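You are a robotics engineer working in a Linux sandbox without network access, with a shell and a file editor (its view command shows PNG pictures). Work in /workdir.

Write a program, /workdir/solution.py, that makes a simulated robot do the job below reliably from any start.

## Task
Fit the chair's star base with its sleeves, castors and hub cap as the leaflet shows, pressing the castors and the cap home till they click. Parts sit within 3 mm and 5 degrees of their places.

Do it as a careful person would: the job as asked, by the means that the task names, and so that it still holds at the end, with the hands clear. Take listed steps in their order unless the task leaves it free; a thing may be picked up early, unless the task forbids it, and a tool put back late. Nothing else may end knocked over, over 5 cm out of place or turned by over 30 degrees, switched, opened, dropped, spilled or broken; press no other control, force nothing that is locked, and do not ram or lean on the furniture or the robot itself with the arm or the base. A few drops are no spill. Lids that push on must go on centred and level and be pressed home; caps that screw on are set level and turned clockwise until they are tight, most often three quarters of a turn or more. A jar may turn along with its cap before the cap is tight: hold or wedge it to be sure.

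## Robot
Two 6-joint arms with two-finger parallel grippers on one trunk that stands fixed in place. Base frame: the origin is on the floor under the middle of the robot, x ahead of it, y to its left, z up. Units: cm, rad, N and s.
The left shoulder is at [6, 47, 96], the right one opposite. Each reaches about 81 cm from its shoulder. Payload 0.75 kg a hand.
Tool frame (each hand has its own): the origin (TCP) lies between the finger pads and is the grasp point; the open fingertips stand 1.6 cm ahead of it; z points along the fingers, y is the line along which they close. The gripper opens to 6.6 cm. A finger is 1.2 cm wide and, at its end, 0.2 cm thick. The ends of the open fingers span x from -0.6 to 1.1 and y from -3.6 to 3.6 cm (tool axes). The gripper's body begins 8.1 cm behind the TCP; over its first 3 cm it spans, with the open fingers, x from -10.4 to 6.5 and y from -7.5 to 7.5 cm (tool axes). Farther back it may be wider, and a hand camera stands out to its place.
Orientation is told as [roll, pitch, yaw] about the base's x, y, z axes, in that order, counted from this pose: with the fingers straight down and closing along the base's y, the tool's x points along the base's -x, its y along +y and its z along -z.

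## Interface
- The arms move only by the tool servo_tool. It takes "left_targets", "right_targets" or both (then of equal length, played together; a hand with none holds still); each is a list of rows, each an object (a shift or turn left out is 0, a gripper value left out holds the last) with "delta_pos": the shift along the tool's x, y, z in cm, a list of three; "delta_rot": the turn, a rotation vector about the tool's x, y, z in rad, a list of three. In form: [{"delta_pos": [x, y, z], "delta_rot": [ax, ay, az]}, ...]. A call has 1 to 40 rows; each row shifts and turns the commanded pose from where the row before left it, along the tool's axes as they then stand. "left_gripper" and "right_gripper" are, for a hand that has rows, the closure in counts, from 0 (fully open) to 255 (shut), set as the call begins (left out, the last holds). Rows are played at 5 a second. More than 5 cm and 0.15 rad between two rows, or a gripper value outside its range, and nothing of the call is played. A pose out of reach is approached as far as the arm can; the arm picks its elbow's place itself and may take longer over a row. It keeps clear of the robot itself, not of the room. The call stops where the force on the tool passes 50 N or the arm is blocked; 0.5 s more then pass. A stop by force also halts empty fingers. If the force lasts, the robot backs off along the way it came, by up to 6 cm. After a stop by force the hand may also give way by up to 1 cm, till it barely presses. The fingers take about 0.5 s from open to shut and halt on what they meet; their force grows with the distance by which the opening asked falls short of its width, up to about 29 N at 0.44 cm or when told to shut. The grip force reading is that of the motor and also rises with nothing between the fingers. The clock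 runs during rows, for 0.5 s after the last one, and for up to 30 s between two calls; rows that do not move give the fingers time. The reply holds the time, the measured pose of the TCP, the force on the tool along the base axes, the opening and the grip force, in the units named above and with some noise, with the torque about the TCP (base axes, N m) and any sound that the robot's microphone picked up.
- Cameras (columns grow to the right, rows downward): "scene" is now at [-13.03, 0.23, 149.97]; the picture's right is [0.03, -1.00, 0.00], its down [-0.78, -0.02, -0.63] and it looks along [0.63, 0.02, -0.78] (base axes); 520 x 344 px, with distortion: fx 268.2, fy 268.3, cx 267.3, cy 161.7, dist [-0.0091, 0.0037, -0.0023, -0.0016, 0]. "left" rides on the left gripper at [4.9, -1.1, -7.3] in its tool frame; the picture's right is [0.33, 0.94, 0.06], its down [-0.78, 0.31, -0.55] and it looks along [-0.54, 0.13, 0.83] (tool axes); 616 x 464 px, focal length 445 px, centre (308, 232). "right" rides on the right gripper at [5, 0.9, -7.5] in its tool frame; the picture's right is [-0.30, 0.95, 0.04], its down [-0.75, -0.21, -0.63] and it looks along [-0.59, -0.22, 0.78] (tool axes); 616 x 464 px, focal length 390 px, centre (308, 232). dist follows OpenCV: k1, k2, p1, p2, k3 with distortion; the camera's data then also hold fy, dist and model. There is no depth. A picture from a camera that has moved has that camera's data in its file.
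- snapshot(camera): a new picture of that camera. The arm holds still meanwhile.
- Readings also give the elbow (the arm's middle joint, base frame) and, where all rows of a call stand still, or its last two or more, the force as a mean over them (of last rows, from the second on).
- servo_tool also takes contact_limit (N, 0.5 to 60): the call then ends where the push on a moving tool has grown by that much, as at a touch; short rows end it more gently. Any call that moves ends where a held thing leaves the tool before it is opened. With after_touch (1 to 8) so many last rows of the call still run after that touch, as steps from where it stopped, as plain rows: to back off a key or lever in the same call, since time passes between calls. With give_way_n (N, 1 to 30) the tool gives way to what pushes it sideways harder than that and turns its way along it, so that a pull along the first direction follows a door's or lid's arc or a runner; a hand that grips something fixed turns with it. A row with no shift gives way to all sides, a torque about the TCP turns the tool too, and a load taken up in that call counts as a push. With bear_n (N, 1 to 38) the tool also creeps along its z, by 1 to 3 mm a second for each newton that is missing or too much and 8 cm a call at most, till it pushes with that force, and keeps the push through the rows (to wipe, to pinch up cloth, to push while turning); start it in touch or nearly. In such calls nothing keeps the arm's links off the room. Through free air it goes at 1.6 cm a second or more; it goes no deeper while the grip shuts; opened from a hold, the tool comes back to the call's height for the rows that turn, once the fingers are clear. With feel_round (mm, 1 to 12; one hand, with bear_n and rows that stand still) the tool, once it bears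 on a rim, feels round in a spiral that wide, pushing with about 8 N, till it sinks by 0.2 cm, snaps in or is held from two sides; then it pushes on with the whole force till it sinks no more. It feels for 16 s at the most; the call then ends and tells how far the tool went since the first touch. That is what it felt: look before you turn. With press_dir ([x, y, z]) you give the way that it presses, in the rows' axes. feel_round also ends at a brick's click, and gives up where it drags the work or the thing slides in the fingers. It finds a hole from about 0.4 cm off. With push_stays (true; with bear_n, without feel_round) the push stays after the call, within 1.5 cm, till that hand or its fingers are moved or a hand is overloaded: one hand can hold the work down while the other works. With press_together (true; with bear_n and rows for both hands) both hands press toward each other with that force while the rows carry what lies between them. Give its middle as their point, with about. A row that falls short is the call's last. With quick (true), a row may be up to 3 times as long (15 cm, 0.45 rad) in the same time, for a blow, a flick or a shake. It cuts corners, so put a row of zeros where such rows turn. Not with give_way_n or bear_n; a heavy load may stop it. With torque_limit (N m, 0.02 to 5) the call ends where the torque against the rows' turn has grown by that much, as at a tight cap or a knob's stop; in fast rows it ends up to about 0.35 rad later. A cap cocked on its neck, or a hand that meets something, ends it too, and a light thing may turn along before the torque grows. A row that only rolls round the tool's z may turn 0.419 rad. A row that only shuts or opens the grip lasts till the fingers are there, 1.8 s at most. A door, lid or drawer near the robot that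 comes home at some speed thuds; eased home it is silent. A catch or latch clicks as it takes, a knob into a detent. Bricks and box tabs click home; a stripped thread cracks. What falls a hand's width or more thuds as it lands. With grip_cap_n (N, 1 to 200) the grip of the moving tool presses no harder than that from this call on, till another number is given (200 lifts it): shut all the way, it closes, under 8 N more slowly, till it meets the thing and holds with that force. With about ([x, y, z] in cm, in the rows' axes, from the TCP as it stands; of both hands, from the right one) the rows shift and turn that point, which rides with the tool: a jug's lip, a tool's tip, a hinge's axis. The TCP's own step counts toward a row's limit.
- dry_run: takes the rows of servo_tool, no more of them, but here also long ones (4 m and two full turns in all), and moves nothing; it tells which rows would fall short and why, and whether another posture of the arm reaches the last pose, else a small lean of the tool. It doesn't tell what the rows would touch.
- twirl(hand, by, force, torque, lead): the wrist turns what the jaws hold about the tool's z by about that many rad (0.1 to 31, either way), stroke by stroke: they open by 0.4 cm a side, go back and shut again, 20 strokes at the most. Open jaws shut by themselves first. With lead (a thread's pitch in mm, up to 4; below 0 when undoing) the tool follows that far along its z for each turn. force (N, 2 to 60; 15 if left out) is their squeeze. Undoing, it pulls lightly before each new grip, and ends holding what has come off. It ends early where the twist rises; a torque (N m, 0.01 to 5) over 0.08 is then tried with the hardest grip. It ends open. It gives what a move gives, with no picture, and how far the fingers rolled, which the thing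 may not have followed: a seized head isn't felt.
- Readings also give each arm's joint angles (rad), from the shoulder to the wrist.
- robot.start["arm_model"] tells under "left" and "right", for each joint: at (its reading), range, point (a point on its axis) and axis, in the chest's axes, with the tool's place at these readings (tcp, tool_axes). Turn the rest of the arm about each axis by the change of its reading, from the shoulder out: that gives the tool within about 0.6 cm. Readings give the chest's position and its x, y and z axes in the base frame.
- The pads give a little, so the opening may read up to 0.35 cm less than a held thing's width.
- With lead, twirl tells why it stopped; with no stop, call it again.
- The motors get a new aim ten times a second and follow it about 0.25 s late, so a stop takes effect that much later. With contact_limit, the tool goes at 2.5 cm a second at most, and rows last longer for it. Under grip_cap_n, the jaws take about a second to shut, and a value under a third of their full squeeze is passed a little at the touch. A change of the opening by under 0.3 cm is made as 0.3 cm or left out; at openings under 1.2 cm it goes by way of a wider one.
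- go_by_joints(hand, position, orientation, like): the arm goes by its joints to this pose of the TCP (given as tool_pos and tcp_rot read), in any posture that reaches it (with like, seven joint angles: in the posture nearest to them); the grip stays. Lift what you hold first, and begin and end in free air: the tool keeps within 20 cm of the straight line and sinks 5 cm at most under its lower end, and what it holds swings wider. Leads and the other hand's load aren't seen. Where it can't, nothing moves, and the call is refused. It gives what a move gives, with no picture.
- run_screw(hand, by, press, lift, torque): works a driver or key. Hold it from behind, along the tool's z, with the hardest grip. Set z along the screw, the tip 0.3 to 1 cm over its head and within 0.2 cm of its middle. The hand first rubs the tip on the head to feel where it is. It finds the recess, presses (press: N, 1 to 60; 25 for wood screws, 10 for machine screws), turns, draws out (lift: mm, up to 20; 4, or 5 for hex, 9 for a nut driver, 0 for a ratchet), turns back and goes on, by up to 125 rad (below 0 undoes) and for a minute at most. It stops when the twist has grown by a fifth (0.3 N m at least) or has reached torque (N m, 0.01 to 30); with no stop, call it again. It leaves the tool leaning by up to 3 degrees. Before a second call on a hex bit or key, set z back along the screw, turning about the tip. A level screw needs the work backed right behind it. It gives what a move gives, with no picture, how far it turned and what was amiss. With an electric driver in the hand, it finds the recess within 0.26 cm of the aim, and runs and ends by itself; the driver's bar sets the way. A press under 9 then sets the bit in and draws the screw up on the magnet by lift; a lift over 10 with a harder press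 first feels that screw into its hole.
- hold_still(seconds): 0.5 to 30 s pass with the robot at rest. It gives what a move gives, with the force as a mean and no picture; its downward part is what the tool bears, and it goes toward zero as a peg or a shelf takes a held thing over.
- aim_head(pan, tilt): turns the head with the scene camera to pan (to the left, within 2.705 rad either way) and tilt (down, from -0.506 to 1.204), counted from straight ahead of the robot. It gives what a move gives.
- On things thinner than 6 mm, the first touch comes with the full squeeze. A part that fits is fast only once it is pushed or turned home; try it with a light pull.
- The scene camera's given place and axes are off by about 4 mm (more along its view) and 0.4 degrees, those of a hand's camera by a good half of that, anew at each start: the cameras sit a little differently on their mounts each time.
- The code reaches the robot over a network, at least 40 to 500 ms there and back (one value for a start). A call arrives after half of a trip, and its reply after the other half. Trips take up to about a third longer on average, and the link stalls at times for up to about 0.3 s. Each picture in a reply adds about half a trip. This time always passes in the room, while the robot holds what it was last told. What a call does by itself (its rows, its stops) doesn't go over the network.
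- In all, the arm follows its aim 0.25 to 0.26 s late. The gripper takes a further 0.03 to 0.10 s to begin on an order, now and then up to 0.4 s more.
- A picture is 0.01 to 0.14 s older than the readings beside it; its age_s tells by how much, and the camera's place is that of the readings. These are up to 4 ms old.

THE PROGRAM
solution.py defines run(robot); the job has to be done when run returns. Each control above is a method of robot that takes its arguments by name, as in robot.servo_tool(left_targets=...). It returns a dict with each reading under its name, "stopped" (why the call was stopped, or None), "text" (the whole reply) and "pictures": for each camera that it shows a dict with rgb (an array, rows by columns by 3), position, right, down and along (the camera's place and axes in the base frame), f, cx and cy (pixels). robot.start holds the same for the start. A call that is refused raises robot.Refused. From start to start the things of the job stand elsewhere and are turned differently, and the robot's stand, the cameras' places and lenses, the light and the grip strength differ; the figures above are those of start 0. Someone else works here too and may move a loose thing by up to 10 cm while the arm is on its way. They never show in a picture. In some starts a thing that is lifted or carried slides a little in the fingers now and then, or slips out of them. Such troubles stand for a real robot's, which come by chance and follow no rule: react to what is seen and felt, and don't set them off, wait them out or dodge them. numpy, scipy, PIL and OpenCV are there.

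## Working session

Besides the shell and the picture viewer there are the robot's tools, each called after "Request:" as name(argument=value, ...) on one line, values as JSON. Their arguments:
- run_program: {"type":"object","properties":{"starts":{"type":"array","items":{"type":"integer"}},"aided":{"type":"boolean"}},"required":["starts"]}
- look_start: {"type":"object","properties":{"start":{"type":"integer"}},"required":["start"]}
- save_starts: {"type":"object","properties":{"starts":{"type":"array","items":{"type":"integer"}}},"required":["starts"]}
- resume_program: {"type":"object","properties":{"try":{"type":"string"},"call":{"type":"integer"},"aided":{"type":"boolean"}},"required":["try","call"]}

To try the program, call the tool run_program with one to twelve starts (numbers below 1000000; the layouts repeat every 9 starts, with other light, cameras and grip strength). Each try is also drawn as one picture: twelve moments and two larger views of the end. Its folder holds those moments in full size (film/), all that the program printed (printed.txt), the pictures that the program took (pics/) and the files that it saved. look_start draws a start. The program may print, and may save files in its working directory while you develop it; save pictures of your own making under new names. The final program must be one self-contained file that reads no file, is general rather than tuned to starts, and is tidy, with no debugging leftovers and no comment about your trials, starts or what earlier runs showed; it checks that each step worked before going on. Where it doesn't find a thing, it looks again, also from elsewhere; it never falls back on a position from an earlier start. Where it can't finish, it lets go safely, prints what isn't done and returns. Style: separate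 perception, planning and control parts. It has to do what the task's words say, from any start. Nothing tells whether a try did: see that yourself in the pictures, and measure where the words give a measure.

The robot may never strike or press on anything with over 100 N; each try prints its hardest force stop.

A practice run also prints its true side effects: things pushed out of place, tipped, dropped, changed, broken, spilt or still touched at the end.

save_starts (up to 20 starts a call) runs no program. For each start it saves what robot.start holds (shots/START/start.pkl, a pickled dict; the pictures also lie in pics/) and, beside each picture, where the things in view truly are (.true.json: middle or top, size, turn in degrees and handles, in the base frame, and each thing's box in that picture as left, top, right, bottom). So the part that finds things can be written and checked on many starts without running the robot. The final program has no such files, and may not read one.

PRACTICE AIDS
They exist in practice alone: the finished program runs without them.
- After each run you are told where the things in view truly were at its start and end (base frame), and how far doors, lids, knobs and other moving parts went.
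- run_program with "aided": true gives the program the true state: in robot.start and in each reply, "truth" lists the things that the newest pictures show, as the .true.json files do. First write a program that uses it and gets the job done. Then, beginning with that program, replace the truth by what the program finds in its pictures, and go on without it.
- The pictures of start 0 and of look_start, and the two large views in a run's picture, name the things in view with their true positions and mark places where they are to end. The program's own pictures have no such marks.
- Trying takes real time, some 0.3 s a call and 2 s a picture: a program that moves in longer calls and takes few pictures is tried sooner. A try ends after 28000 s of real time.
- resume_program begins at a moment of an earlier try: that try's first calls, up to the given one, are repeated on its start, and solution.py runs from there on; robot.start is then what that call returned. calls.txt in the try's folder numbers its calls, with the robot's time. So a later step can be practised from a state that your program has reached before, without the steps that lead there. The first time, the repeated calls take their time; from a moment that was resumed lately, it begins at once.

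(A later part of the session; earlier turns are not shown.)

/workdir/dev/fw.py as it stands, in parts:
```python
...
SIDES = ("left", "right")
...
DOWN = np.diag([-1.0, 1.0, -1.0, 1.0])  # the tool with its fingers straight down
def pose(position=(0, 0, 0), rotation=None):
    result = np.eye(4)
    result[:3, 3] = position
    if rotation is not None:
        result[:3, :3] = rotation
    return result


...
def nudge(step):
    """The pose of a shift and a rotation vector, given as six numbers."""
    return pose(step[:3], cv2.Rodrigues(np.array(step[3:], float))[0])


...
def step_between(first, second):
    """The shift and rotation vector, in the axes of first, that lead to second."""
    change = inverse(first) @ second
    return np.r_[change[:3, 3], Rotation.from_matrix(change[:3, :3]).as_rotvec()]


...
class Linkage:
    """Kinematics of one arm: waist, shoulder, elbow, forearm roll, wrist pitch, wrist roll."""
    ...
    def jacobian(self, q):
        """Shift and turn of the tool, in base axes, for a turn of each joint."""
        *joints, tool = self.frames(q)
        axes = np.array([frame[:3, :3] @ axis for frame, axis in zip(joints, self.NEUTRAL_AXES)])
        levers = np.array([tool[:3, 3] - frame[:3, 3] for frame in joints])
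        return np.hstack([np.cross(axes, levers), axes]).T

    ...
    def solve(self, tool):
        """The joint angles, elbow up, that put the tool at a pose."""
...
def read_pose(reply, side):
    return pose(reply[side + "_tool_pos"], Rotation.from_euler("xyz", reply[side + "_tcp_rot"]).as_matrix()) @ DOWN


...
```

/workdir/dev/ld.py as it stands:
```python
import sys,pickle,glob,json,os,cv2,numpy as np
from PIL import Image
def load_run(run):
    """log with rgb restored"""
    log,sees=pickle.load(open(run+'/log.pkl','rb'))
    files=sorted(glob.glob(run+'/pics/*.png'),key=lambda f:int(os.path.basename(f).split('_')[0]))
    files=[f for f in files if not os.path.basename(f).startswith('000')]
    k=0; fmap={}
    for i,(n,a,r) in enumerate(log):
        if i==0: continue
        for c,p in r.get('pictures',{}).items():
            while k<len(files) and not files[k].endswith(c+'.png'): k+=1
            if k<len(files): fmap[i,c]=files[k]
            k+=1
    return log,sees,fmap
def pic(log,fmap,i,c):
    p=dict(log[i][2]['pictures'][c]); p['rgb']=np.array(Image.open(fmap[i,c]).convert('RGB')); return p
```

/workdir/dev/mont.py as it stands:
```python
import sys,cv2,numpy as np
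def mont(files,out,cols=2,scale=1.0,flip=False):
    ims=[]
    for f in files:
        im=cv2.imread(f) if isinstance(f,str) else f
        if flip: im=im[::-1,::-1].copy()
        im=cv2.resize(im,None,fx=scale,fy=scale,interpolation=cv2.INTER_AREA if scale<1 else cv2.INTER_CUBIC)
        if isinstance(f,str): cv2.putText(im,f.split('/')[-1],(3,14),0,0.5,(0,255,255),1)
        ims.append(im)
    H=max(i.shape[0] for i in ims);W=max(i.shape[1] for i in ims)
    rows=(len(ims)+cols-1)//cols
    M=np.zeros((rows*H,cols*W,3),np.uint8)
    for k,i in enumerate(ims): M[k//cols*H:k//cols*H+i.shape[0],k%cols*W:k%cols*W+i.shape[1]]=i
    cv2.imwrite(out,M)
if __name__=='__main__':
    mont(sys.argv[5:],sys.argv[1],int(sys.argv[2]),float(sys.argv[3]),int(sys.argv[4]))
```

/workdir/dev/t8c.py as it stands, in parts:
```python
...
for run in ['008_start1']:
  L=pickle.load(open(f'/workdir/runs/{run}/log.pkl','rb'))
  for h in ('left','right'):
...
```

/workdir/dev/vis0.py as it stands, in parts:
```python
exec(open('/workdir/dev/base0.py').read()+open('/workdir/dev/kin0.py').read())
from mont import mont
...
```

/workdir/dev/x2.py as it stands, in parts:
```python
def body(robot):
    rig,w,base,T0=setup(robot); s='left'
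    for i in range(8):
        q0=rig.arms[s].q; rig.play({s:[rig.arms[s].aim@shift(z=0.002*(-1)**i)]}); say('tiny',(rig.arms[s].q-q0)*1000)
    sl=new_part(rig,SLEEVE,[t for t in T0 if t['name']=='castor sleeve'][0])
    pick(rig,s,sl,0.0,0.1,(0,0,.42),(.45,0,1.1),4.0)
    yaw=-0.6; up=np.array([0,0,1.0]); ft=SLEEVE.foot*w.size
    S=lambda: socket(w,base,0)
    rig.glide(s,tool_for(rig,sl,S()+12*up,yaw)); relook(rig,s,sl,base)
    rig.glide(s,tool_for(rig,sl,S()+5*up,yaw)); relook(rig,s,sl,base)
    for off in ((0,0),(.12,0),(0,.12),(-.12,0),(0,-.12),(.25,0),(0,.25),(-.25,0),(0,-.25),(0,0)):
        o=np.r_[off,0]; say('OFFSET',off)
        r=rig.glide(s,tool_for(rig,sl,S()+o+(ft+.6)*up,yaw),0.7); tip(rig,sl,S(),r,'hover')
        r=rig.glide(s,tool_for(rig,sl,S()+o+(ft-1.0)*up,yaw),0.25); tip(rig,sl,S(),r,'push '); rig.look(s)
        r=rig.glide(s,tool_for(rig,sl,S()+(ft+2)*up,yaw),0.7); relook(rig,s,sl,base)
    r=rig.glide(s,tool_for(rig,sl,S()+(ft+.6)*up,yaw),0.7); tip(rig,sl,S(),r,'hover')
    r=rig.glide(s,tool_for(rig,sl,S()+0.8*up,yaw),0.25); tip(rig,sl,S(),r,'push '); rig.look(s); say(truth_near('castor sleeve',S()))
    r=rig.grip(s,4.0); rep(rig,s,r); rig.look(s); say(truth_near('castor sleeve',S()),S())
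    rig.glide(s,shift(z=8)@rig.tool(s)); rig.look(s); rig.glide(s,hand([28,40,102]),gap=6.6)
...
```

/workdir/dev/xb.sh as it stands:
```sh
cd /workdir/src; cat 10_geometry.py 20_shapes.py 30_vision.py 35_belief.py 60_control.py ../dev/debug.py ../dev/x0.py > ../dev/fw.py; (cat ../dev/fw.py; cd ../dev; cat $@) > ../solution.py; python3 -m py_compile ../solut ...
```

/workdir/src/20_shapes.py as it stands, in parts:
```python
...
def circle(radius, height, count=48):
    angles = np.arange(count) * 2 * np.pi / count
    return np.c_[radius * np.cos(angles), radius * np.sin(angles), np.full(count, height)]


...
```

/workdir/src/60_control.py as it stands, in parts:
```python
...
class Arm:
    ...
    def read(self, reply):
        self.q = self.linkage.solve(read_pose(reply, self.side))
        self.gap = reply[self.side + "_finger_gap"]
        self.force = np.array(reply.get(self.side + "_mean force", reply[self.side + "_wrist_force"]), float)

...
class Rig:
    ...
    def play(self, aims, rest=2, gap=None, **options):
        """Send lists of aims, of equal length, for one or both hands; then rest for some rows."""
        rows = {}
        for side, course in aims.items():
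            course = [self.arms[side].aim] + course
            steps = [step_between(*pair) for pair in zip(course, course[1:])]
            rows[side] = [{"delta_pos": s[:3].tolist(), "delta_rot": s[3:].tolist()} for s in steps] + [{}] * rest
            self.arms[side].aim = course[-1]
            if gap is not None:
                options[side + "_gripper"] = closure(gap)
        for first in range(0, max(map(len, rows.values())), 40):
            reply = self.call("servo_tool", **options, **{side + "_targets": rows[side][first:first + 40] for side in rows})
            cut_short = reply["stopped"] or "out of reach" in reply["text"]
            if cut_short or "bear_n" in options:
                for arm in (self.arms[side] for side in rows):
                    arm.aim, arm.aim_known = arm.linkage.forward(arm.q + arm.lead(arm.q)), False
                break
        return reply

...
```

```bash
cd /workdir; sed -n '12,200p' runs/010_start1/printed.txt | grep -v "see base" | cut -c1-150 | head -75
```

```text
[25 45s] size 1.0314700858365633 1.0250000000000001 table 73.3033392384487 73.5 hub [55.71  0.79] [55.6   0.74]
[26 46s] tiny [0. 0. 0. 0. 0. 0.]
[27 48s] tiny [0. 0. 0. 0. 0. 0.]
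[28 49s] tiny [0. 0. 0. 0. 0. 0.]
[29 51s] tiny [0. 0. 0. 0. 0. 0.]
[30 52s] tiny [0. 0. 0. 0. 0. 0.]
[31 54s] tiny [0. 0. 0. 0. 0. 0.]
[32 56s] tiny [ 0.    0.04  0.3  -0.   -0.35  0.02]
[33 57s] tiny [0. 0. 0. 0. 0. 0.]
[36 61s] see sleeve left True 1.0 136 [ 0.07  0.22 -0.01] [-0.07 -0.62  0.01]
[38 63s] see sleeve left True 0.96 183 [-0.03 -0.02  0.01] [ 0.05 -0.36  0.05]
[39 66s] down at [30.4  37.49 78.22] err [-0.19  0.18 -0.23] [ 0.03  0.44 -0.24] F [1.26 0.37 2.82] gap 3.99 
[40 66s] see sleeve left True 0.88 233 [ 0.01 -0.01  0.  ] [-0.04 -0.42 -0.03]
[41 69s] shut at [30.38 37.49 78.19] err [-0.21  0.19 -0.26] [ 0.04  0.37 -0.24] F [0.97 0.3  4.71] gap 2.2 
[42 71s] lift at [30.75 37.22 82.23] F [ 0.47  0.24 -4.23] gap 2.2 
[44 73s] see sleeve left True 0.85 235 [-0.03  0.06  0.01] [ 0.11 -0.58 -0.08]
[44 73s]   in hand [0.29 0.06 1.3 ] lean [-1.31 -0.03]
[46 78s] see sleeve left True 0.92 235 [ 0.  0. -0.] [-0.02 -0.03 -0.15]
[47 78s]   in hand [0.29 0.06 1.31] lean [0.34 0.1 ]
[49 81s] see sleeve left True 0.91 235 [-0. -0.  0.] [-0.01  0.07 -0.25]
[50 81s]   in hand [0.29 0.06 1.31] lean [ 0.31 -0.16]
[50 81s] OFFSET (0, 0)
[51 84s] hover tip [-0.1  0. ] above seat 2.66 lean [ 0.32 -0.01] F [ 0.25 -1.14  1.83] gap 2.2 
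[52 87s] push  tip [-0.04  0.04] above seat 1.04 lean [ 0.2  -0.02] F [ 0.62 -1.11  1.8 ] gap 2.2 
[55 90s] see sleeve left True 0.91 234 [ 0.01  0.   -0.01] [-0.04  0.04 -0.46]
[56 90s]   in hand [0.28 0.06 1.32] lean [ 0.16 -0.41]
[56 90s] OFFSET (0.12, 0)
[57 93s] hover tip [0.11 0.05] above seat 2.77 lean [ 0.01 -0.22] F [ 0.24 -1.01  1.92] gap 2.2 
[58 96s] push  tip [0.02 0.08] above seat 1.09 lean [ 0.16 -0.43] F [-0.56  0.5   1.86] gap 2.2 
[61 98s] see sleeve left True 0.91 234 [-0. -0.  0.] [-0.02 -0.02 -0.23]
[62 98s]   in hand [0.29 0.06 1.32] lean [ 0.34 -0.34]
[62 98s] OFFSET (0, 0.12)
[63 101s] hover tip [-0.05  0.2 ] above seat 2.70 lean [ 0.2 -0.1] F [-0.04 -0.54  2.04] gap 2.2 
[64 104s] push  tip [-0.06  0.14] above seat 1.12 lean [ 0.13 -0.01] F [ 0.83 -1.05  1.81] gap 2.2 
[67 107s] see sleeve left True 0.92 234 [ 0.  0. -0.] [ 0.   -0.   -0.22]
[68 107s]   in hand [0.28 0.06 1.32] lean [ 0.12 -0.17]
[68 107s] OFFSET (-0.12, 0)
[69 110s] hover tip [-0.28  0.09] above seat 2.57 lean [ 0.03 -0.15] F [ 0.69 -0.61  1.94] gap 2.2 
[70 112s] push  tip [-0.11  0.01] above seat 1.20 lean [0.03 0.02] F [-0.1   1.1   2.06] gap 2.2 
[73 115s] see sleeve left True 0.92 234 [ 0.  0. -0.] [ 0.04 -0.02 -0.22]
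[74 115s]   in hand [0.28 0.06 1.32] lean [ 0.11 -0.43]
[74 115s] OFFSET (0, -0.12)
[75 118s] hover tip [-0.03 -0.11] above seat 2.74 lean [ 0.25 -0.36] F [ 0.33 -0.36  1.75] gap 2.2 
[76 121s] push  tip [-0.01 -0.  ] above seat 1.05 lean [ 0.21 -0.42] F [ 0.3  -0.58  2.34] gap 2.2 
[79 124s] see sleeve left True 0.91 233 [-0. -0.  0.] [-0.01 -0.03 -0.21]
[80 124s]   in hand [0.28 0.06 1.32] lean [ 0.27 -0.48]
[80 124s] OFFSET (0.25, 0)
[81 127s] hover tip [0.34 0.05] above seat 2.56 lean [ 0.14 -0.26] F [ 0.7  -1.15  2.07] gap 2.2 
[82 129s] push  tip [ 0.69 -0.45] above seat 2.54 lean [-0.69  1.06] F [-0.41  0.89 15.24] gap 2.2 
[85 132s] see sleeve left True 0.9 233 [ 0.  0. -0.] [ 0.02  0.03 -0.02]
[86 132s]   in hand [0.28 0.07 1.32] lean [ 0.48 -0.51]
[86 132s] OFFSET (0, 0.25)
[87 135s] hover tip [-0.09  0.27] above seat 2.62 lean [ 0.21 -0.22] F [ 0.34 -0.89  1.87] gap 2.2 
[88 137s] push  tip [-0.05  0.17] above seat 1.23 lean [0.09 0.19] F [ 0.93 -2.45  2.  ] gap 2.2 
[91 140s] see sleeve left True 0.89 237 [-0.    0.    0.18] [-0.08 -1.83 -0.02]
[92 140s]   in hand [0.27 0.07 1.15] lean [-1.21  1.1 ]
[92 140s] OFFSET (-0.25, 0)
[93 143s] hover tip [-0.28  0.05] above seat 2.68 lean [ 0.12 -0.17] F [-3.35  6.39  0.46] gap 2.2 
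[94 146s] push  tip [-0.17  0.05] above seat 1.20 lean [ 0.05 -0.  ] F [ 2.04 -1.75  2.47] gap 2.2 
[97 148s] see sleeve left True 0.9 238 [-0.01 -0.    0.01] [ 0.   -0.15  0.32]
[98 148s]   in hand [0.28 0.06 1.13] lean [ 0.08 -0.16]
[98 148s] OFFSET (0, -0.25)
[99 152s] hover tip [-0.01 -0.12] above seat 2.83 lean [ 0.05 -0.06] F [ 0.21 -0.38  2.31] gap 2.2 
[100 154s] push  tip [ 0.01 -0.05] above seat 1.04 lean [ 0.23 -0.22] F [-1.38  2.32  2.25] gap 2.2 
[103 157s] see sleeve left True 0.91 238 [-0. -0.  0.] [0.   0.01 0.13]
[104 157s]   in hand [0.28 0.06 1.13] lean [ 0.16 -0.01]
[104 157s] OFFSET (0, 0)
[105 160s] hover tip [-0.01  0.12] above seat 2.66 lean [-0.02  0.08] F [ 0.69 -0.61  1.74] gap 2.2 
[106 162s] push  tip [0.   0.01] above seat 1.20 lean [0.05 0.07] F [-1.61  2.49  2.05] gap 2.2 
[109 165s] see sleeve left True 0.89 238 [ 0.  0. -0.] [-0.02 -0.02 -0.03]
[110 165s]   in hand [0.28 0.06 1.13] lean [-0.    0.01]
[111 168s] hover tip [-0.05  0.06] above seat 2.64 lean [0.1  0.03] F [-0.09 -0.36  1.96] gap 2.2 
[112 171s] push  tip [0.02 0.05] above seat 0.91 lean [-0.06 -0.02] F [-0.88  2.21  4.5 ] gap 2.2 
[113 171s] {'centre': [31.0, 0.3, 77.6], 'yaw': -107.0, 'tilt': 1, 'foot_top_z': [76.0, 79.2]}
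[114 174s]  at [31.04  0.46 79.49] F [ 0.75 -1.3   0.75] gap 4.03 
```

```bash
cd /workdir; cat > dev/sh.py <<'E'
"""sh.py run cols scale calls... : montage of the pictures of these calls, with matched outlines"""
import sys; sys.path.insert(0,'/workdir/dev')
from ld import *
from mont import mont
run=glob.glob('/workdir/runs/'+sys.argv[1])[0]; log,sees,fmap=load_run(run); ims=[]; want=[]
for a in sys.argv[4:]:
    if '-' in a: want+=list(range(int(a.split('-')[0]),int(a.split('-')[1])+1))
    else: want.append(int(a))
for i in want:
    for (j,c),f in fmap.items():
        if j!=i: continue
        im=cv2.imread(f); im=(255*(im/255.)**.8).astype(np.uint8); txt=f'{i} {c}'
        for s in sees:
            if s['call']==i and not os.environ.get('RAW'):
                txt+=' %.2f'%s['support']
                for p in s['pixels']: cv2.circle(im,tuple(np.rint(p).astype(int).tolist()),1,(0,255,0) if s['support']>.6 else (0,0,255),-1)
        if c!='scene': im=im[::-1,::-1].copy()
        cv2.putText(im,txt,(4,20),0,.7,(0,255,255),2); ims.append(im)
mont(ims,'/workdir/tmp/m1.png',int(sys.argv[2]),float(sys.argv[3]))
E
python3 dev/sh.py 010_start1 3 0.8 53 83 85 89 113 115
python3 - <<'E'
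s=open('/workdir/src/60_control.py').read()
old=s[s.index('        rows = {}\n'):s.index('            if gap is not None')]
new='''        courses = {side: [self.arms[side].aim] + course for side, course in aims.items()}
        steps = np.array([[step_between(*pair) for pair in zip(course, course[1:])] for course in courses.values()])
        rows = {side: [] for side in aims}
        for column in steps.swapaxes(0, 1):
            parts = int(1 + max(np.linalg.norm(column[:, :3], axis=1).max() / 4.8, np.linalg.norm(column[:, 3:], axis=1).max() / 0.145))
            for side, step in zip(aims, column):
                for i in range(parts):
                    part = step_between(nudge(step * i / parts), nudge(step * (i + 1) / parts))
                    rows[side].append({"delta_pos": part[:3].tolist(), "delta_rot": part[3:].tolist()})
        for side, course in courses.items():
            rows[side] += [{}] * rest
            self.arms[side].aim = course[-1]
'''
open('/workdir/src/60_control.py','w').write(s.replace(old,new))
s=open('/workdir/dev/x2.py').read()
s=s.replace("for off in ((0,0),(.12,0),(0,.12),(-.12,0),(0,-.12),(.25,0),(0,.25),(-.25,0),(0,-.25),(0,0)):","for off in ():").replace("range(8)","range(0)")
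open('/workdir/dev/x2.py','w').write(s)
E
bash dev/xb.sh xp.py x2.py
```

```text
(no output)
```

View /workdir/tmp/m1.png

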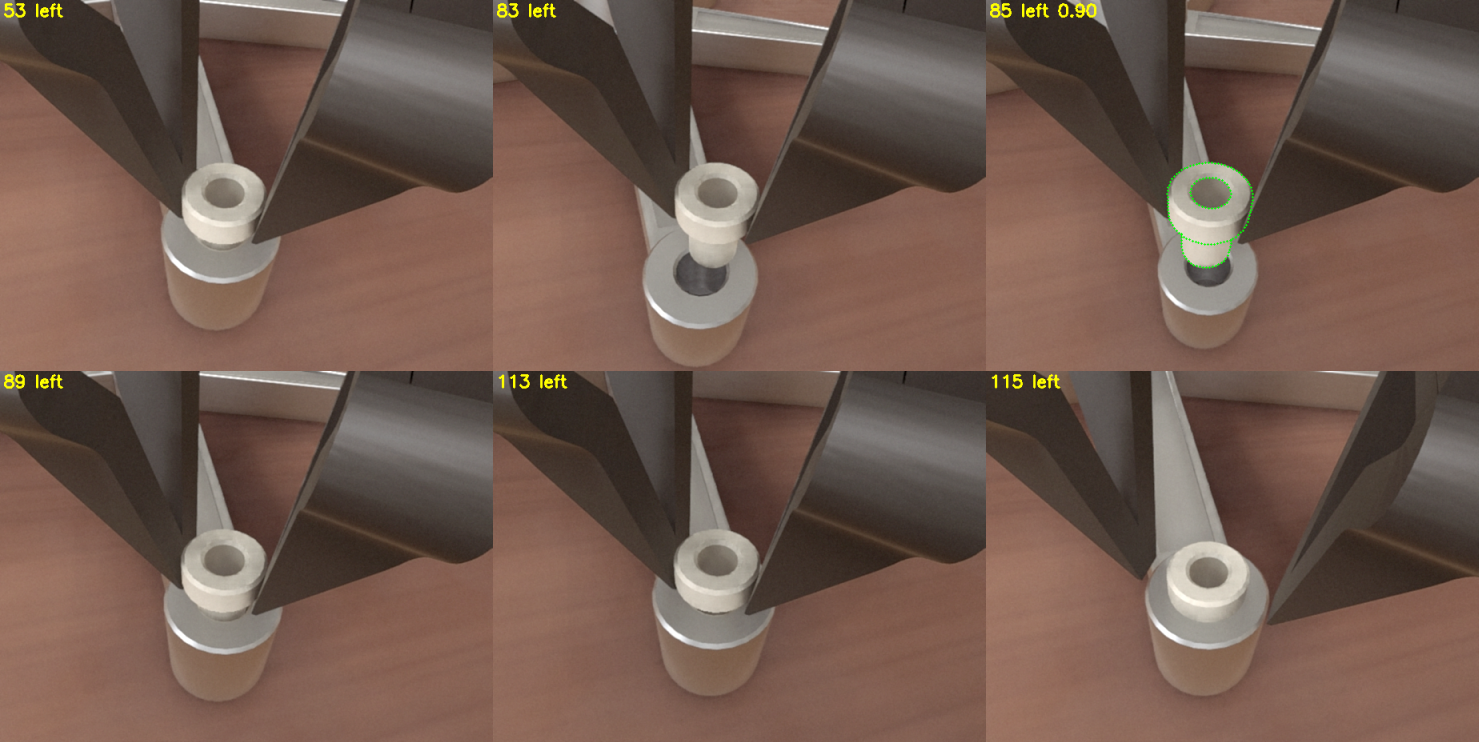

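Request:
run_program(starts=[1], aided=true)

```text
start 1: the program ran to its end; ended at 212 s after 145 calls; force stops 0; side effects: the hand isn't clear of castor sleeve; picture: runs/011_start1/film.png
truly, at the start (base frame, cm): star base middle [53.3, 0.7, 76.1], turned -89.0 degrees; castor sleeve middle [30.2, 37.1, 76.3], turned -73.0 degrees; castor sleeve middle [38.7, 36.6, 76.3], turned -106.0 degrees; castor sleeve middle [42.5, 36.0, 76.3], turned -102.0 degrees; castor sleeve middle [46.5, 36.5, 76.3], turned -82.0 degrees; castor sleeve middle [53.0, 35.9, 76.3], turned -72.0 degrees; twin castor middle [35.0, -36.2, 78.2], turned 0.0 degrees; twin castor middle [35.1, -45.9, 78.2], turned 0.0 degrees; twin castor middle [45.0, -36.2, 78.2], turned 0.0 degrees; twin castor middle [45.1, -45.8, 78.2], turned 0.0 degrees; twin castor middle [55.1, -36.1, 78.2], turned 0.0 degrees; hub cap middle [38.4, 51.4, 74.6], turned 106.0 degrees
truly, at the end (base frame, cm): star base middle [54.0, 1.6, 76.1], turned -90.0 degrees; castor sleeve middle [31.7, 1.7, 77.1], turned -93.0 degrees; castor sleeve middle [38.7, 36.6, 76.3], turned -106.0 degrees; castor sleeve middle [42.5, 36.0, 76.3], turned -102.0 degrees; castor sleeve middle [46.5, 36.5, 76.3], turned -82.0 degrees; castor sleeve middle [53.0, 35.9, 76.3], turned -72.0 degrees; twin castor middle [32.9, 2.7, 80.6], turned 38.0 degrees; twin castor middle [35.1, -45.9, 78.2], turned 0.0 degrees; twin castor middle [55.1, -36.1, 78.2], turned 0.0 degrees; hub cap middle [38.4, 51.4, 74.6], turned 106.0 degrees
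] gap 4.6 
[126 187s] push  tip [ 0.09 -0.  ] above seat 0.48 lean [ 0.02 -0.3 ] F [-0.83 -3.13 10.07] gap 4.6  heard: snap
[127 187s] {'centre': [32.1, 1.0, 80.7], 'yaw': 40.0, 'tilt': 2, 'foot_top_z': [76.4, 84.9]}
[129 190s] see castor right False 0.46 305 [-0.14  0.05  0.06] [0.82 2.68 0.61]
[130 190s] see base right True 0.96 291 [-0.03  0.04  0.05] [ 0.02 -0.04  0.02]
[130 190s]   in hand [2.   0.   3.81] lean [-0.02 -0.33]
[130 190s] bear 8 tip [0.07 0.02] above seat 0.42 lean [-0.02 -0.33] F [-0.75 -4.83  9.07] gap 4.6 
[130 190s] {'centre': [32.1, 1.0, 80.7], 'yaw': 40.0, 'tilt': 2, 'foot_top_z': [76.4, 84.9]}
[132 194s] see castor right True 0.58 305 [-0.28  0.1   0.16] [1.36 5.51 2.15]
[133 194s] see base right True 0.95 282 [-0.05 -0.08 -0.  ] [ 0.04 -0.03 -0.2 ]
[133 194s]   in hand [2.21 0.07 3.53] lean [4.6  1.79]
[133 194s] bear 15 tip [-0.31 -0.14] above seat 0.55 lean [4.6  1.79] F [-1.95 -4.84 14.19] gap 4.6 
[133 194s] {'centre': [32.1, 1.2, 80.6], 'yaw': 40.0, 'tilt': 1, 'foot_top_z': [76.4, 84.9]}
[135 199s] see castor right True 0.62 295 [-0.12  0.03  0.04] [ 0.27  2.01 -0.12]
[136 199s] see base right True 0.97 283 [-0.13 -0.19 -0.01] [-0.   -0.04 -0.43]
[136 199s]   in hand [2.3  0.09 3.43] lean [5.55 1.94]
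[136 199s] bear 22 tip [-0.35 -0.15] above seat 0.55 lean [5.55 1.94] F [-4.21 -6.04 20.57] gap 4.6 
[136 199s] {'centre': [32.3, 1.6, 80.6], 'yaw': 39.0, 'tilt': 0, 'foot_top_z': [76.4, 84.8]}
[138 203s] see castor right True 0.53 298 [-0.05 -0.03 -0.  ] [-0.83  0.47 -0.03]
[139 203s] see base right True 0.95 260 [-0.27 -0.29 -0.02] [ 0.01 -0.03 -0.45]
[139 203s]   in hand [2.34 0.05 3.41] lean [4.41 1.33]
[139 203s] bear 30 tip [-0.23 -0.1 ] above seat 0.45 lean [4.41 1.33] F [-5.33 -7.46 28.41] gap 4.6 
[139 203s] {'centre': [32.6, 2.1, 80.6], 'yaw': 39.0, 'tilt': 0, 'foot_top_z': [76.4, 84.8]}
[141 207s] see castor right False 0.48 309 [-0.13 -0.02  0.22] [-0.62  0.83 -1.95]
[142 207s] see base right True 0.94 242 [-0.31 -0.36  0.01] [-0.03 -0.04 -0.51]
[142 207s]   in hand [2.34 0.05 3.41] lean [ 3.43 -0.37]
[142 207s] bear 38 tip [-0.08  0.1 ] above seat 0.19 lean [ 3.43 -0.37] F [-6.58 -9.8  36.6 ] gap 4.6 
[142 207s] {'centre': [32.9, 2.6, 80.6], 'yaw': 38.0, 'tilt': 0, 'foot_top_z': [76.4, 84.8]}
[143 210s]  at [31.31  0.27 76.96] F [-1.03 -0.92  8.25] gap 6.61 
[144 212s]  at [30.46 -1.26 79.97] F [-0.15 -0.78 -2.9 ] gap 6.61 
[145 212s] {'centre': [32.9, 2.7, 80.6], 'yaw': 38.0, 'tilt': 0, 'foot_top_z': [76.4, 84.8]}
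```

```bash
cd /workdir; sed -n '28,200p' runs/011_start1/printed.txt | grep -v "see base" | cut -c1-170 | head -72; python3 dev/sh.py 011_start1 4 0.65 50-72 127 129 132 141 145
```

```text
[44 75s] push  tip [0.02 0.09] above seat 0.71 lean [0.02 0.06] F [ 0.77 -0.8   1.96] gap 2.2 
[45 75s] {'centre': [31.0, 0.2, 77.5], 'yaw': -107.0, 'tilt': 1, 'foot_top_z': [75.9, 79.1]}
[46 77s]  at [31.08  0.32 79.34] F [ 0.1  -0.14  1.91] gap 4.03 
[47 77s] {'centre': [31.0, 0.2, 77.1], 'yaw': -107.0, 'tilt': 0, 'foot_top_z': [75.5, 78.6]} [30.99  0.42 77.44]
[53 89s] see castor right True 0.8 301 [-0.1  -0.    0.06] [-0.24 -0.92 -0.32]
[55 91s] see castor right True 0.86 303 [ 0.13 -0.02 -0.03] [0.17 0.23 0.46]
[56 94s] down at [ 34.09 -36.44  80.58] err [-0.05 -0.15 -0.34] [-0.2   0.41 -0.17] F [0.55 0.8  1.92] gap 6.61 
[57 94s] see castor right True 0.78 293 [ 0.03 -0.02  0.04] [ 0.04 -0.03  0.12]
[58 96s] shut at [ 34.11 -36.39  80.57] err [-0.04 -0.1  -0.34] [-0.17  0.39 -0.15] F [-0.39  0.77  6.43] gap 4.6 
[59 99s] lift at [ 34.25 -36.24  84.57] F [-0.23 -0.77 -4.61] gap 4.6 
[61 101s] see castor right True 0.82 299 [-0.14  0.07  0.07] [ 1.71  1.51 -0.89]
[61 101s]   in hand [1.79 0.07 3.73] lean [ 4.33 -1.77]
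[63 106s] see castor right True 0.58 291 [-0.18 -0.07 -0.15] [0.52 4.93 2.77]
[64 106s]   in hand [ 2.   -0.    3.81] lean [4.2  3.05]
[66 109s] see castor right False 0.49 300 [-0.01  0.01 -0.02] [0.11 0.46 0.05]
[67 109s]   in hand [ 2.   -0.    3.81] lean [0.51 0.28]
[68 109s] see sleeve right False 0.0 0 [0. 0. 0.] [0. 0. 0.]
[68 109s] OFFSET (0, 0)
[69 112s] hover tip [-0.12 -0.23] above seat 2.71 lean [0.21 0.31] F [0.47 1.41 1.66] gap 4.6 
[70 115s] push  tip [-0.16 -0.21] above seat 1.09 lean [0.25 0.22] F [-0.51 -0.55  1.42] gap 4.6 
[73 118s] see castor right False 0.46 306 [ 0.03 -0.   -0.02] [-0.32 -2.82 -0.27]
[74 118s]   in hand [ 2.   -0.    3.81] lean [0.5  0.21]
[75 118s] see sleeve right False 0.0 0 [0. 0. 0.] [0. 0. 0.]
[75 118s] OFFSET (0.15, 0)
[76 122s] hover tip [ 0.03 -0.21] above seat 2.58 lean [0.22 0.32] F [0.61 1.17 1.58] gap 4.6 
[77 124s] push  tip [-0.06 -0.16] above seat 1.00 lean [0.32 0.35] F [-0.51  0.33  1.88] gap 4.6 
[80 127s] see castor right False 0.47 307 [ 0.04 -0.   -0.02] [-0.44 -3.46 -0.19]
[81 127s]   in hand [ 2.   -0.    3.81] lean [0.21 0.36]
[82 127s] see sleeve right False 0.0 0 [0. 0. 0.] [0. 0. 0.]
[82 127s] OFFSET (0, 0.15)
[83 130s] hover tip [ 0.02 -0.07] above seat 2.71 lean [-0.03  0.42] F [0.45 1.3  1.45] gap 4.6 
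[84 133s] push  tip [-0.09 -0.1 ] above seat 1.05 lean [0.36 0.55] F [0.36 0.41 1.23] gap 4.6 
[87 136s] see castor right False 0.46 306 [ 0.03  0.   -0.02] [-0.29 -2.59 -0.15]
[88 136s]   in hand [ 2.   -0.    3.81] lean [0.5  0.48]
[89 136s] see sleeve right False 0.0 0 [0. 0. 0.] [0. 0. 0.]
[89 136s] OFFSET (-0.15, 0)
[90 139s] hover tip [-0.09 -0.22] above seat 2.60 lean [0.29 0.55] F [0.49 0.78 1.13] gap 4.6 
[91 142s] push  tip [-0.14 -0.2 ] above seat 1.06 lean [0.23 0.59] F [0.91 1.72 1.43] gap 4.6 
[94 144s] see castor right False 0.5 307 [ 0.05 -0.   -0.02] [-0.51 -4.1  -0.13]
[95 144s]   in hand [ 2.   -0.    3.81] lean [0.36 0.54]
[96 144s] see sleeve right False 0.0 0 [0. 0. 0.] [0. 0. 0.]
[96 144s] OFFSET (0, -0.15)
[97 148s] hover tip [-0.11 -0.35] above seat 2.61 lean [0.15 0.59] F [0.14 1.14 1.39] gap 4.6 
[98 150s] push  tip [-0.12 -0.26] above seat 1.12 lean [0.08 0.26] F [0.25 1.56 1.6 ] gap 4.6 
[101 153s] see castor right False 0.44 308 [ 0.06 -0.   -0.03] [-0.48 -4.25 -0.47]
[102 153s]   in hand [ 2.   -0.    3.81] lean [0.49 0.33]
[103 153s] see sleeve right False 0.0 0 [0. 0. 0.] [0. 0. 0.]
[103 153s] OFFSET (0.3, 0)
[104 157s] hover tip [ 0.19 -0.18] above seat 2.67 lean [0.2 0.3] F [0.6  1.44 2.4 ] gap 4.6 
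[105 159s] push  tip [0.54 0.29] above seat 2.67 lean [-0.69 -0.94] F [-2.83 -4.8  17.13] gap 4.6 
[108 162s] see castor right False 0.48 307 [ 0.05  0.   -0.01] [-0.5  -4.35 -0.09]
[109 162s]   in hand [ 2.   -0.    3.81] lean [0.25 0.29]
[110 162s] see sleeve right False 0.0 0 [0. 0. 0.] [0. 0. 0.]
[110 162s] OFFSET (0, 0.3)
[111 166s] hover tip [-0.08  0.18] above seat 2.74 lean [0.07 0.35] F [0.76 1.27 1.37] gap 4.6 
[112 168s] push  tip [-0.05  0.  ] above seat 0.98 lean [0.33 0.79] F [ 0.04 -0.91  1.84] gap 4.6 
[115 171s] see castor right False 0.46 307 [ 0.04  0.   -0.01] [-0.56 -4.41 -0.07]
[116 171s]   in hand [ 2.   -0.    3.81] lean [0.53 0.22]
[117 171s] see sleeve right False 0.0 0 [0. 0. 0.] [0. 0. 0.]
[117 171s] OFFSET (0, 0)
[118 175s] hover tip [-0.07 -0.19] above seat 2.50 lean [0.23 0.31] F [0.66 1.39 1.52] gap 4.6 
[119 177s] push  tip [-0.11 -0.19] above seat 1.01 lean [0.35 0.49] F [0.62 0.46 1.52] gap 4.6 
[122 180s] see castor right False 0.47 306 [ 0.04 -0.   -0.01] [-0.58 -4.55 -0.1 ]
[123 180s]   in hand [ 2.   -0.    3.81] lean [0.27 0.36]
[124 180s] see sleeve right False 0.0 0 [0. 0. 0.] [0. 0. 0.]
[125 184s] hover tip [-0.15 -0.18] above seat 2.55 lean [0.3  0.38] F [0.57 1.28 1.3 ] gap 4.6 
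[126 187s] push  tip [ 0.09 -0.  ] above seat 0.48 lean [ 0.02 -0.3 ] F [-0.83 -3.13 10.07] gap 4.6  heard: snap
[127 187s] {'centre': [32.1, 1.0, 80.7], 'yaw': 40.0, 'tilt': 2, 'foot_top_z': [76.4, 84.9]}
[129 190s] see castor right False 0.46 305 [-0.14  0.05  0.06] [0.82 2.68 0.61]
[130 190s]   in hand [2.   0.   3.81] lean [-0.02 -0.33]
[130 190s] bear 8 tip [0.07 0.02] above seat 0.42 lean [-0.02 -0.33] F [-0.75 -4.83  9.07] gap 4.6 
[130 190s] {'centre': [32.1, 1.0, 80.7], 'yaw': 40.0, 'tilt': 2, 'foot_top_z': [76.4, 84.9]}
```

View /workdir/tmp/m1.png

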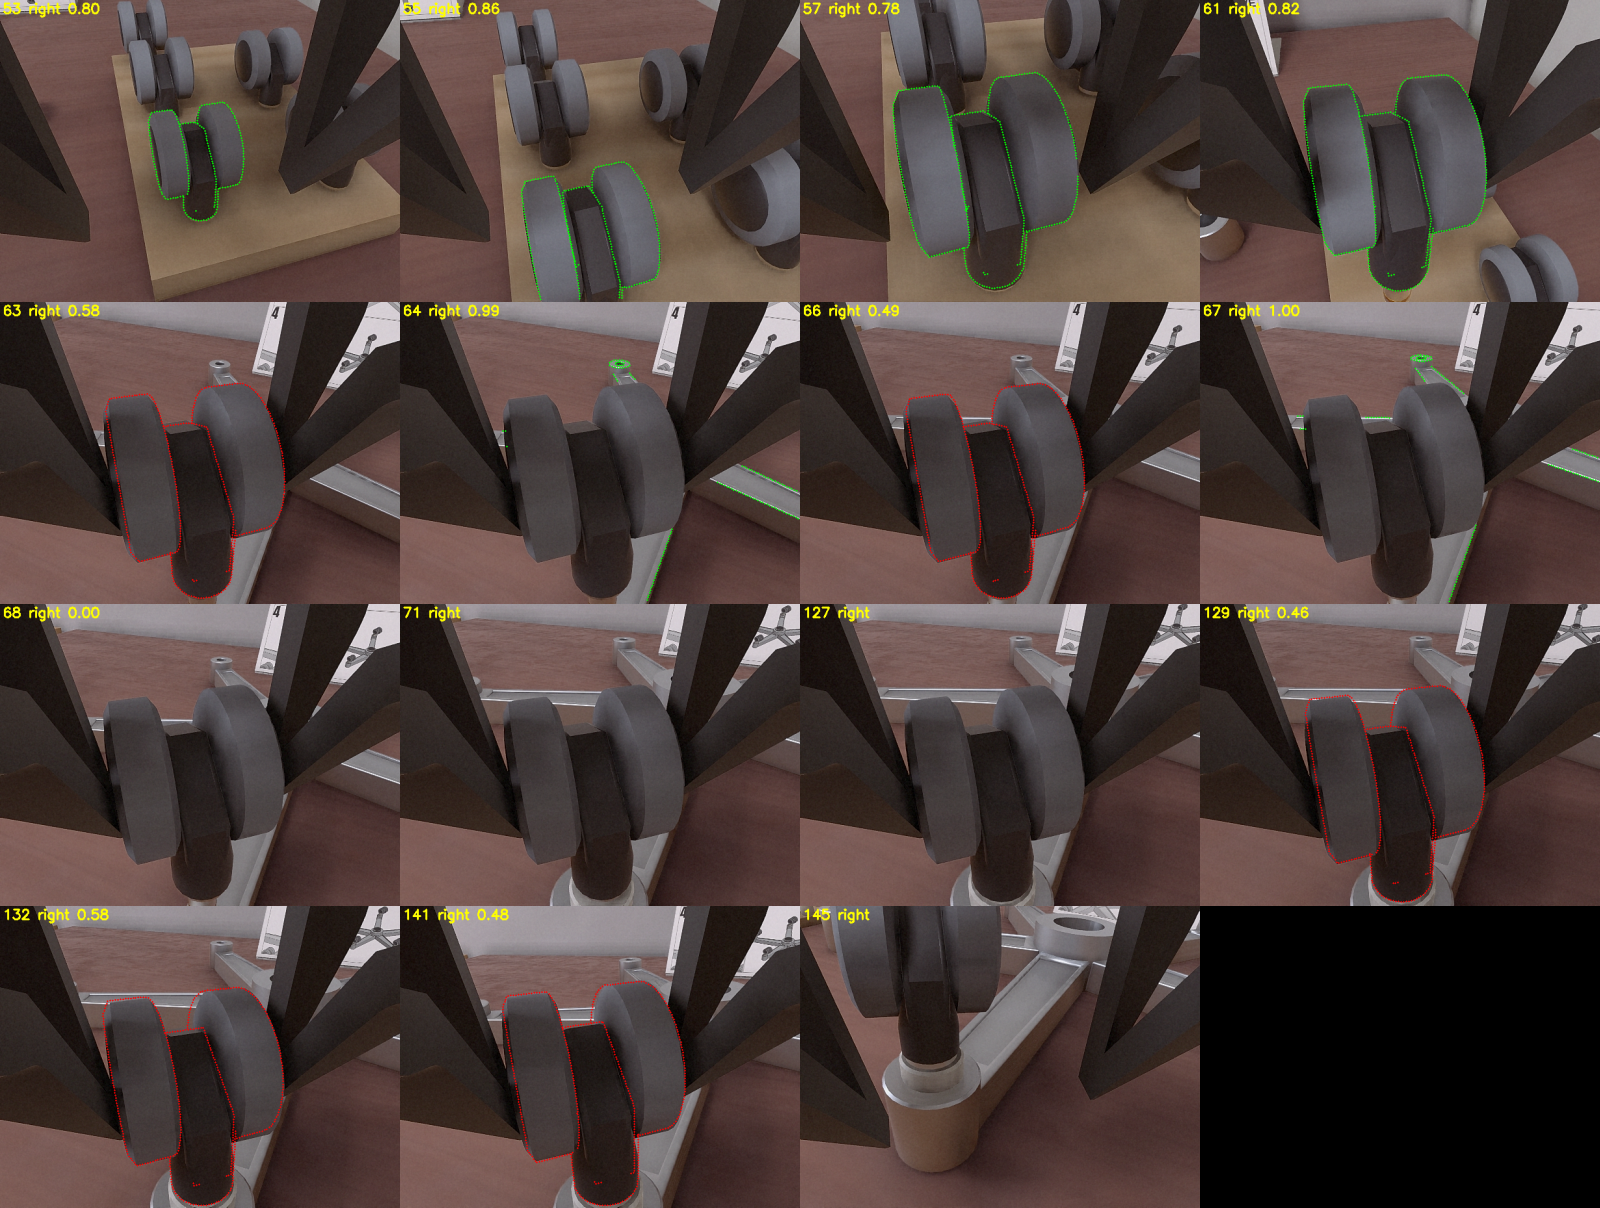

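```bash
cd /workdir; python3 - <<'E'
import sys; sys.path.insert(0,'dev')
from fw import *
import json,glob
R=[]
for run in ('009_start1','010_start1','011_start1'):
    log=pickle.load(open(f'runs/{run}/log.pkl','rb'))[0]; st=log[0][2]
    for s in SIDES:
        L=Linkage(st['arm_model'][s],st['chest position']); aim=None
        for i,(n,a,r) in enumerate(log):
            if n=='go_by_joints' and a['hand']==s: aim=pose(a['position'],Rotation.from_euler('xyz',a['orientation']).as_matrix())@DOWN
            if 'bear_n' in a: aim=None
            if aim is None or s+'_targets' not in a: continue
            for row in a[s+'_targets']: aim=aim@nudge(np.r_[row.get('delta_pos',[0,0,0]),row.get('delta_rot',[0,0,0])])
            q=L.solve(read_pose(r,s)); J=L.jacobian(q); F=np.array(r[s+'_mean force']); T=np.array(r[s+'_ft_torque'])
            tau=-(J[:3].T@F/100+J[3:].T@T); R.append(np.r_[L.solve(aim)-q,tau,F[2]])
            if F[2]>6: print(run,i,s,'lag',R[-1][:6]*1000,'tau',tau,'F',F)
            if 'snap' in r['text']: print({k:v for k,v in r.items() if k not in('text','truth')})
R=np.array(R)
for j in range(6):
    p=np.polyfit(R[:,6+j],R[:,j],1); print(j,'kp',1/p[0],'bias mrad',p[1]*1000,'res',np.std(R[:,j]-np.polyval(p,R[:,6+j]))*1000)
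for s in range(9):
    T=json.load(open(glob.glob(f'shots/{s}/pics/*scene*.true.json')[0])); T=T if isinstance(T,list) else T.get('things',T)
    print(s,[ (t['name'][:8],np.round(t['centre'][:2],0).tolist()) for t in T if t['name'] in('star base','hub cap')],'sl',[np.round(t['centre'][:2]).astype(int).tolist() for t in T if 'sleeve' in t['name']],'ca',[np.round(t['centre'][:2]).astype(int).tolist() for t in T if 'twin' in t['name']],[t['yaw'] for t in T if 'star' in t['name']])
E
```

```text
009_start1 105 left lag [ -1.44  13.99   4.31  -0.35 -16.15   4.46] tau [-0.12  3.76  1.33  0.05 -0.76  0.01] F [-1.48  1.08 16.85]
009_start1 62 right lag [  2.13   5.48   4.72  -0.17 -10.16   8.47] tau [ 0.03  2.09  1.59 -0.03  0.01 -0.03] F [1.18 0.47 6.8 ]
010_start1 82 left lag [ -3.39  15.81  14.55  -1.23 -14.22  -3.8 ] tau [-0.03  7.7   3.78 -0.04 -0.21 -0.01] F [-0.41  0.89 15.24]
011_start1 33 left lag [ 4.64  0.78  1.06  7.67 -2.47 -1.74] tau [-0.11  1.69  1.24 -0.02  0.05  0.02] F [ 0.97 -0.06  6.75]
011_start1 58 right lag [ 0.95 -2.73  2.06 -1.84 -0.6   2.88] tau [-0.26  1.85  1.2   0.01  0.14  0.01] F [-0.39  0.77  6.43]
011_start1 105 right lag [  0.1   22.55   3.51   0.75 -10.24   4.36] tau [-0.11  8.14  3.26  0.3  -0.56  0.04] F [-2.83 -4.8  17.13]
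011_start1 126 right lag [  1.61   8.24   3.    -4.43 -12.48  -4.62] tau [ 0.35  4.76  1.85 -0.07 -0.24 -0.08] F [-0.83 -3.13 10.07]
{'stopped': None, 't': 187.0, 'left_tool_pos': [27.54, 39.36, 102.32], 'left_tcp_rot': [-0.056, -0.001, -0.01], 'left_wrist_force': [2.3, -0.9, -2.1], 'left_mean force': [2.17, -0.95, -1.63], 'left_ft_torque': [-0.04, -0.08, 0.03], 'left_finger_gap': 6.61, 'left_grasp_force': 0.2, 'left_joint angles': [0.295, -0.436, 0.0, 2.122, 0.054, 1.44, 0.276], 'left_elbow': [-1.0, 49.11, 125.7], 'right_tool_pos': [30.99, 1.04, 82.86], 'right_tcp_rot': [-0.065, -0.386, 0.745], 'right_wrist_force': [-0.9, -3.2, 10.1], 'right_mean force': [-0.83, -3.13, 10.07], 'right_ft_torque': [-0.04, 0.57, 0.03], 'right_finger_gap': 4.6, 'right_grasp_force': 32.7, 'right_joint angles': [1.169, 0.614, 0.0, 1.51, -0.332, 0.717, 0.654], 'right_elbow': [14.6, -26.6, 117.1], "right joints allow a turn about the tool's z of": [2.269, -3.665], 'chest position': [-0.01, -0.01, 96.01], 'chest axes': [[1.0, 0.0, 0.0001], [0.0, 1.0, 0.0001], [-0.0001, -0.0001, 1.0]], 'head pan, tilt': [0.059, 0.785], 'heard': 'snap', 'pictures': {}}
0 kp 157.1832968414026 bias mrad 0.2617153521862877 res 3.528740980202466
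1 kp 117.42167829712947 bias mrad -14.092395865039927 res 13.327064290021362
2 kp 181.20088414763083 bias mrad -5.72449325077323 res 5.415915073950913
3 kp -615.3880616134392 bias mrad 0.23576630261502193 res 4.372418996220961
4 kp -1651.291990138049 bias mrad -1.4384638653133697 res 5.801515513900192
5 kp 22.022085868889675 bias mrad 0.16786938277303465 res 6.559452033203909
0 [('star bas', [61.0, 17.0]), ('hub cap', [40.0, 62.0])] sl [[43, 50], [48, 51], [52, 51], [56, 50], [64, 50]] ca [[48, -25], [48, -35], [57, -25], [58, -34], [67, -25]] [-92.0]
1 [('star bas', [53.0, 1.0]), ('hub cap', [38.0, 51.0])] sl [[30, 37], [39, 37], [42, 36], [46, 36], [53, 36]] ca [[35, -36], [35, -46], [45, -36], [45, -46], [55, -36]] [-89.0]
2 [('star bas', [52.0, 8.0]), ('hub cap', [30.0, 50.0])] sl [[29, 42], [36, 40], [42, 40], [46, 42], [53, 45]] ca [[42, -33], [42, -42], [51, -32], [52, -41], [61, -31]] [-86.0]
3 [('star bas', [53.0, 1.0]), ('hub cap', [52.0, 41.0])] sl [[42, 37], [47, 33], [51, 33], [58, 33], [62, 35]] ca [[37, -38], [36, -48], [46, -39], [46, -48], [56, -40]] [-97.0]
4 [('star bas', [51.0, -3.0]), ('hub cap', [52.0, 39.0])] sl [[35, 36], [40, 36], [45, 35], [53, 34], [58, 33]] ca [[32, -40], [32, -49], [42, -41], [41, -50], [51, -42]] [-85.0]
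5 [('star bas', [49.0, -4.0]), ('hub cap', [58.0, 47.0])] sl [[33, 34], [40, 33], [46, 37], [53, 35], [58, 33]] ca [[34, -39], [34, -48], [44, -39], [44, -49], [54, -40]] [-96.0]
6 [('star bas', [53.0, -2.0]), ('hub cap', [54.0, 45.0])] sl [[35, 32], [42, 34], [46, 36], [52, 36], [57, 37]] ca [[44, -40], [45, -49], [54, -39], [55, -48], [64, -38]] [-89.0]
7 [('star bas', [59.0, 11.0]), ('hub cap', [68.0, 52.0])] sl [[45, 44], [50, 44], [56, 44], [64, 45], [69, 45]] ca [[45, -29], [45, -38], [55, -30], [54, -39], [65, -30]] [-91.0]
8 [('star bas', [53.0, 12.0]), ('hub cap', [47.0, 58.0])] sl [[34, 47], [40, 46], [46, 47], [50, 46], [56, 47]] ca [[36, -29], [36, -38], [46, -29], [45, -39], [55, -29]] [-92.0]
```

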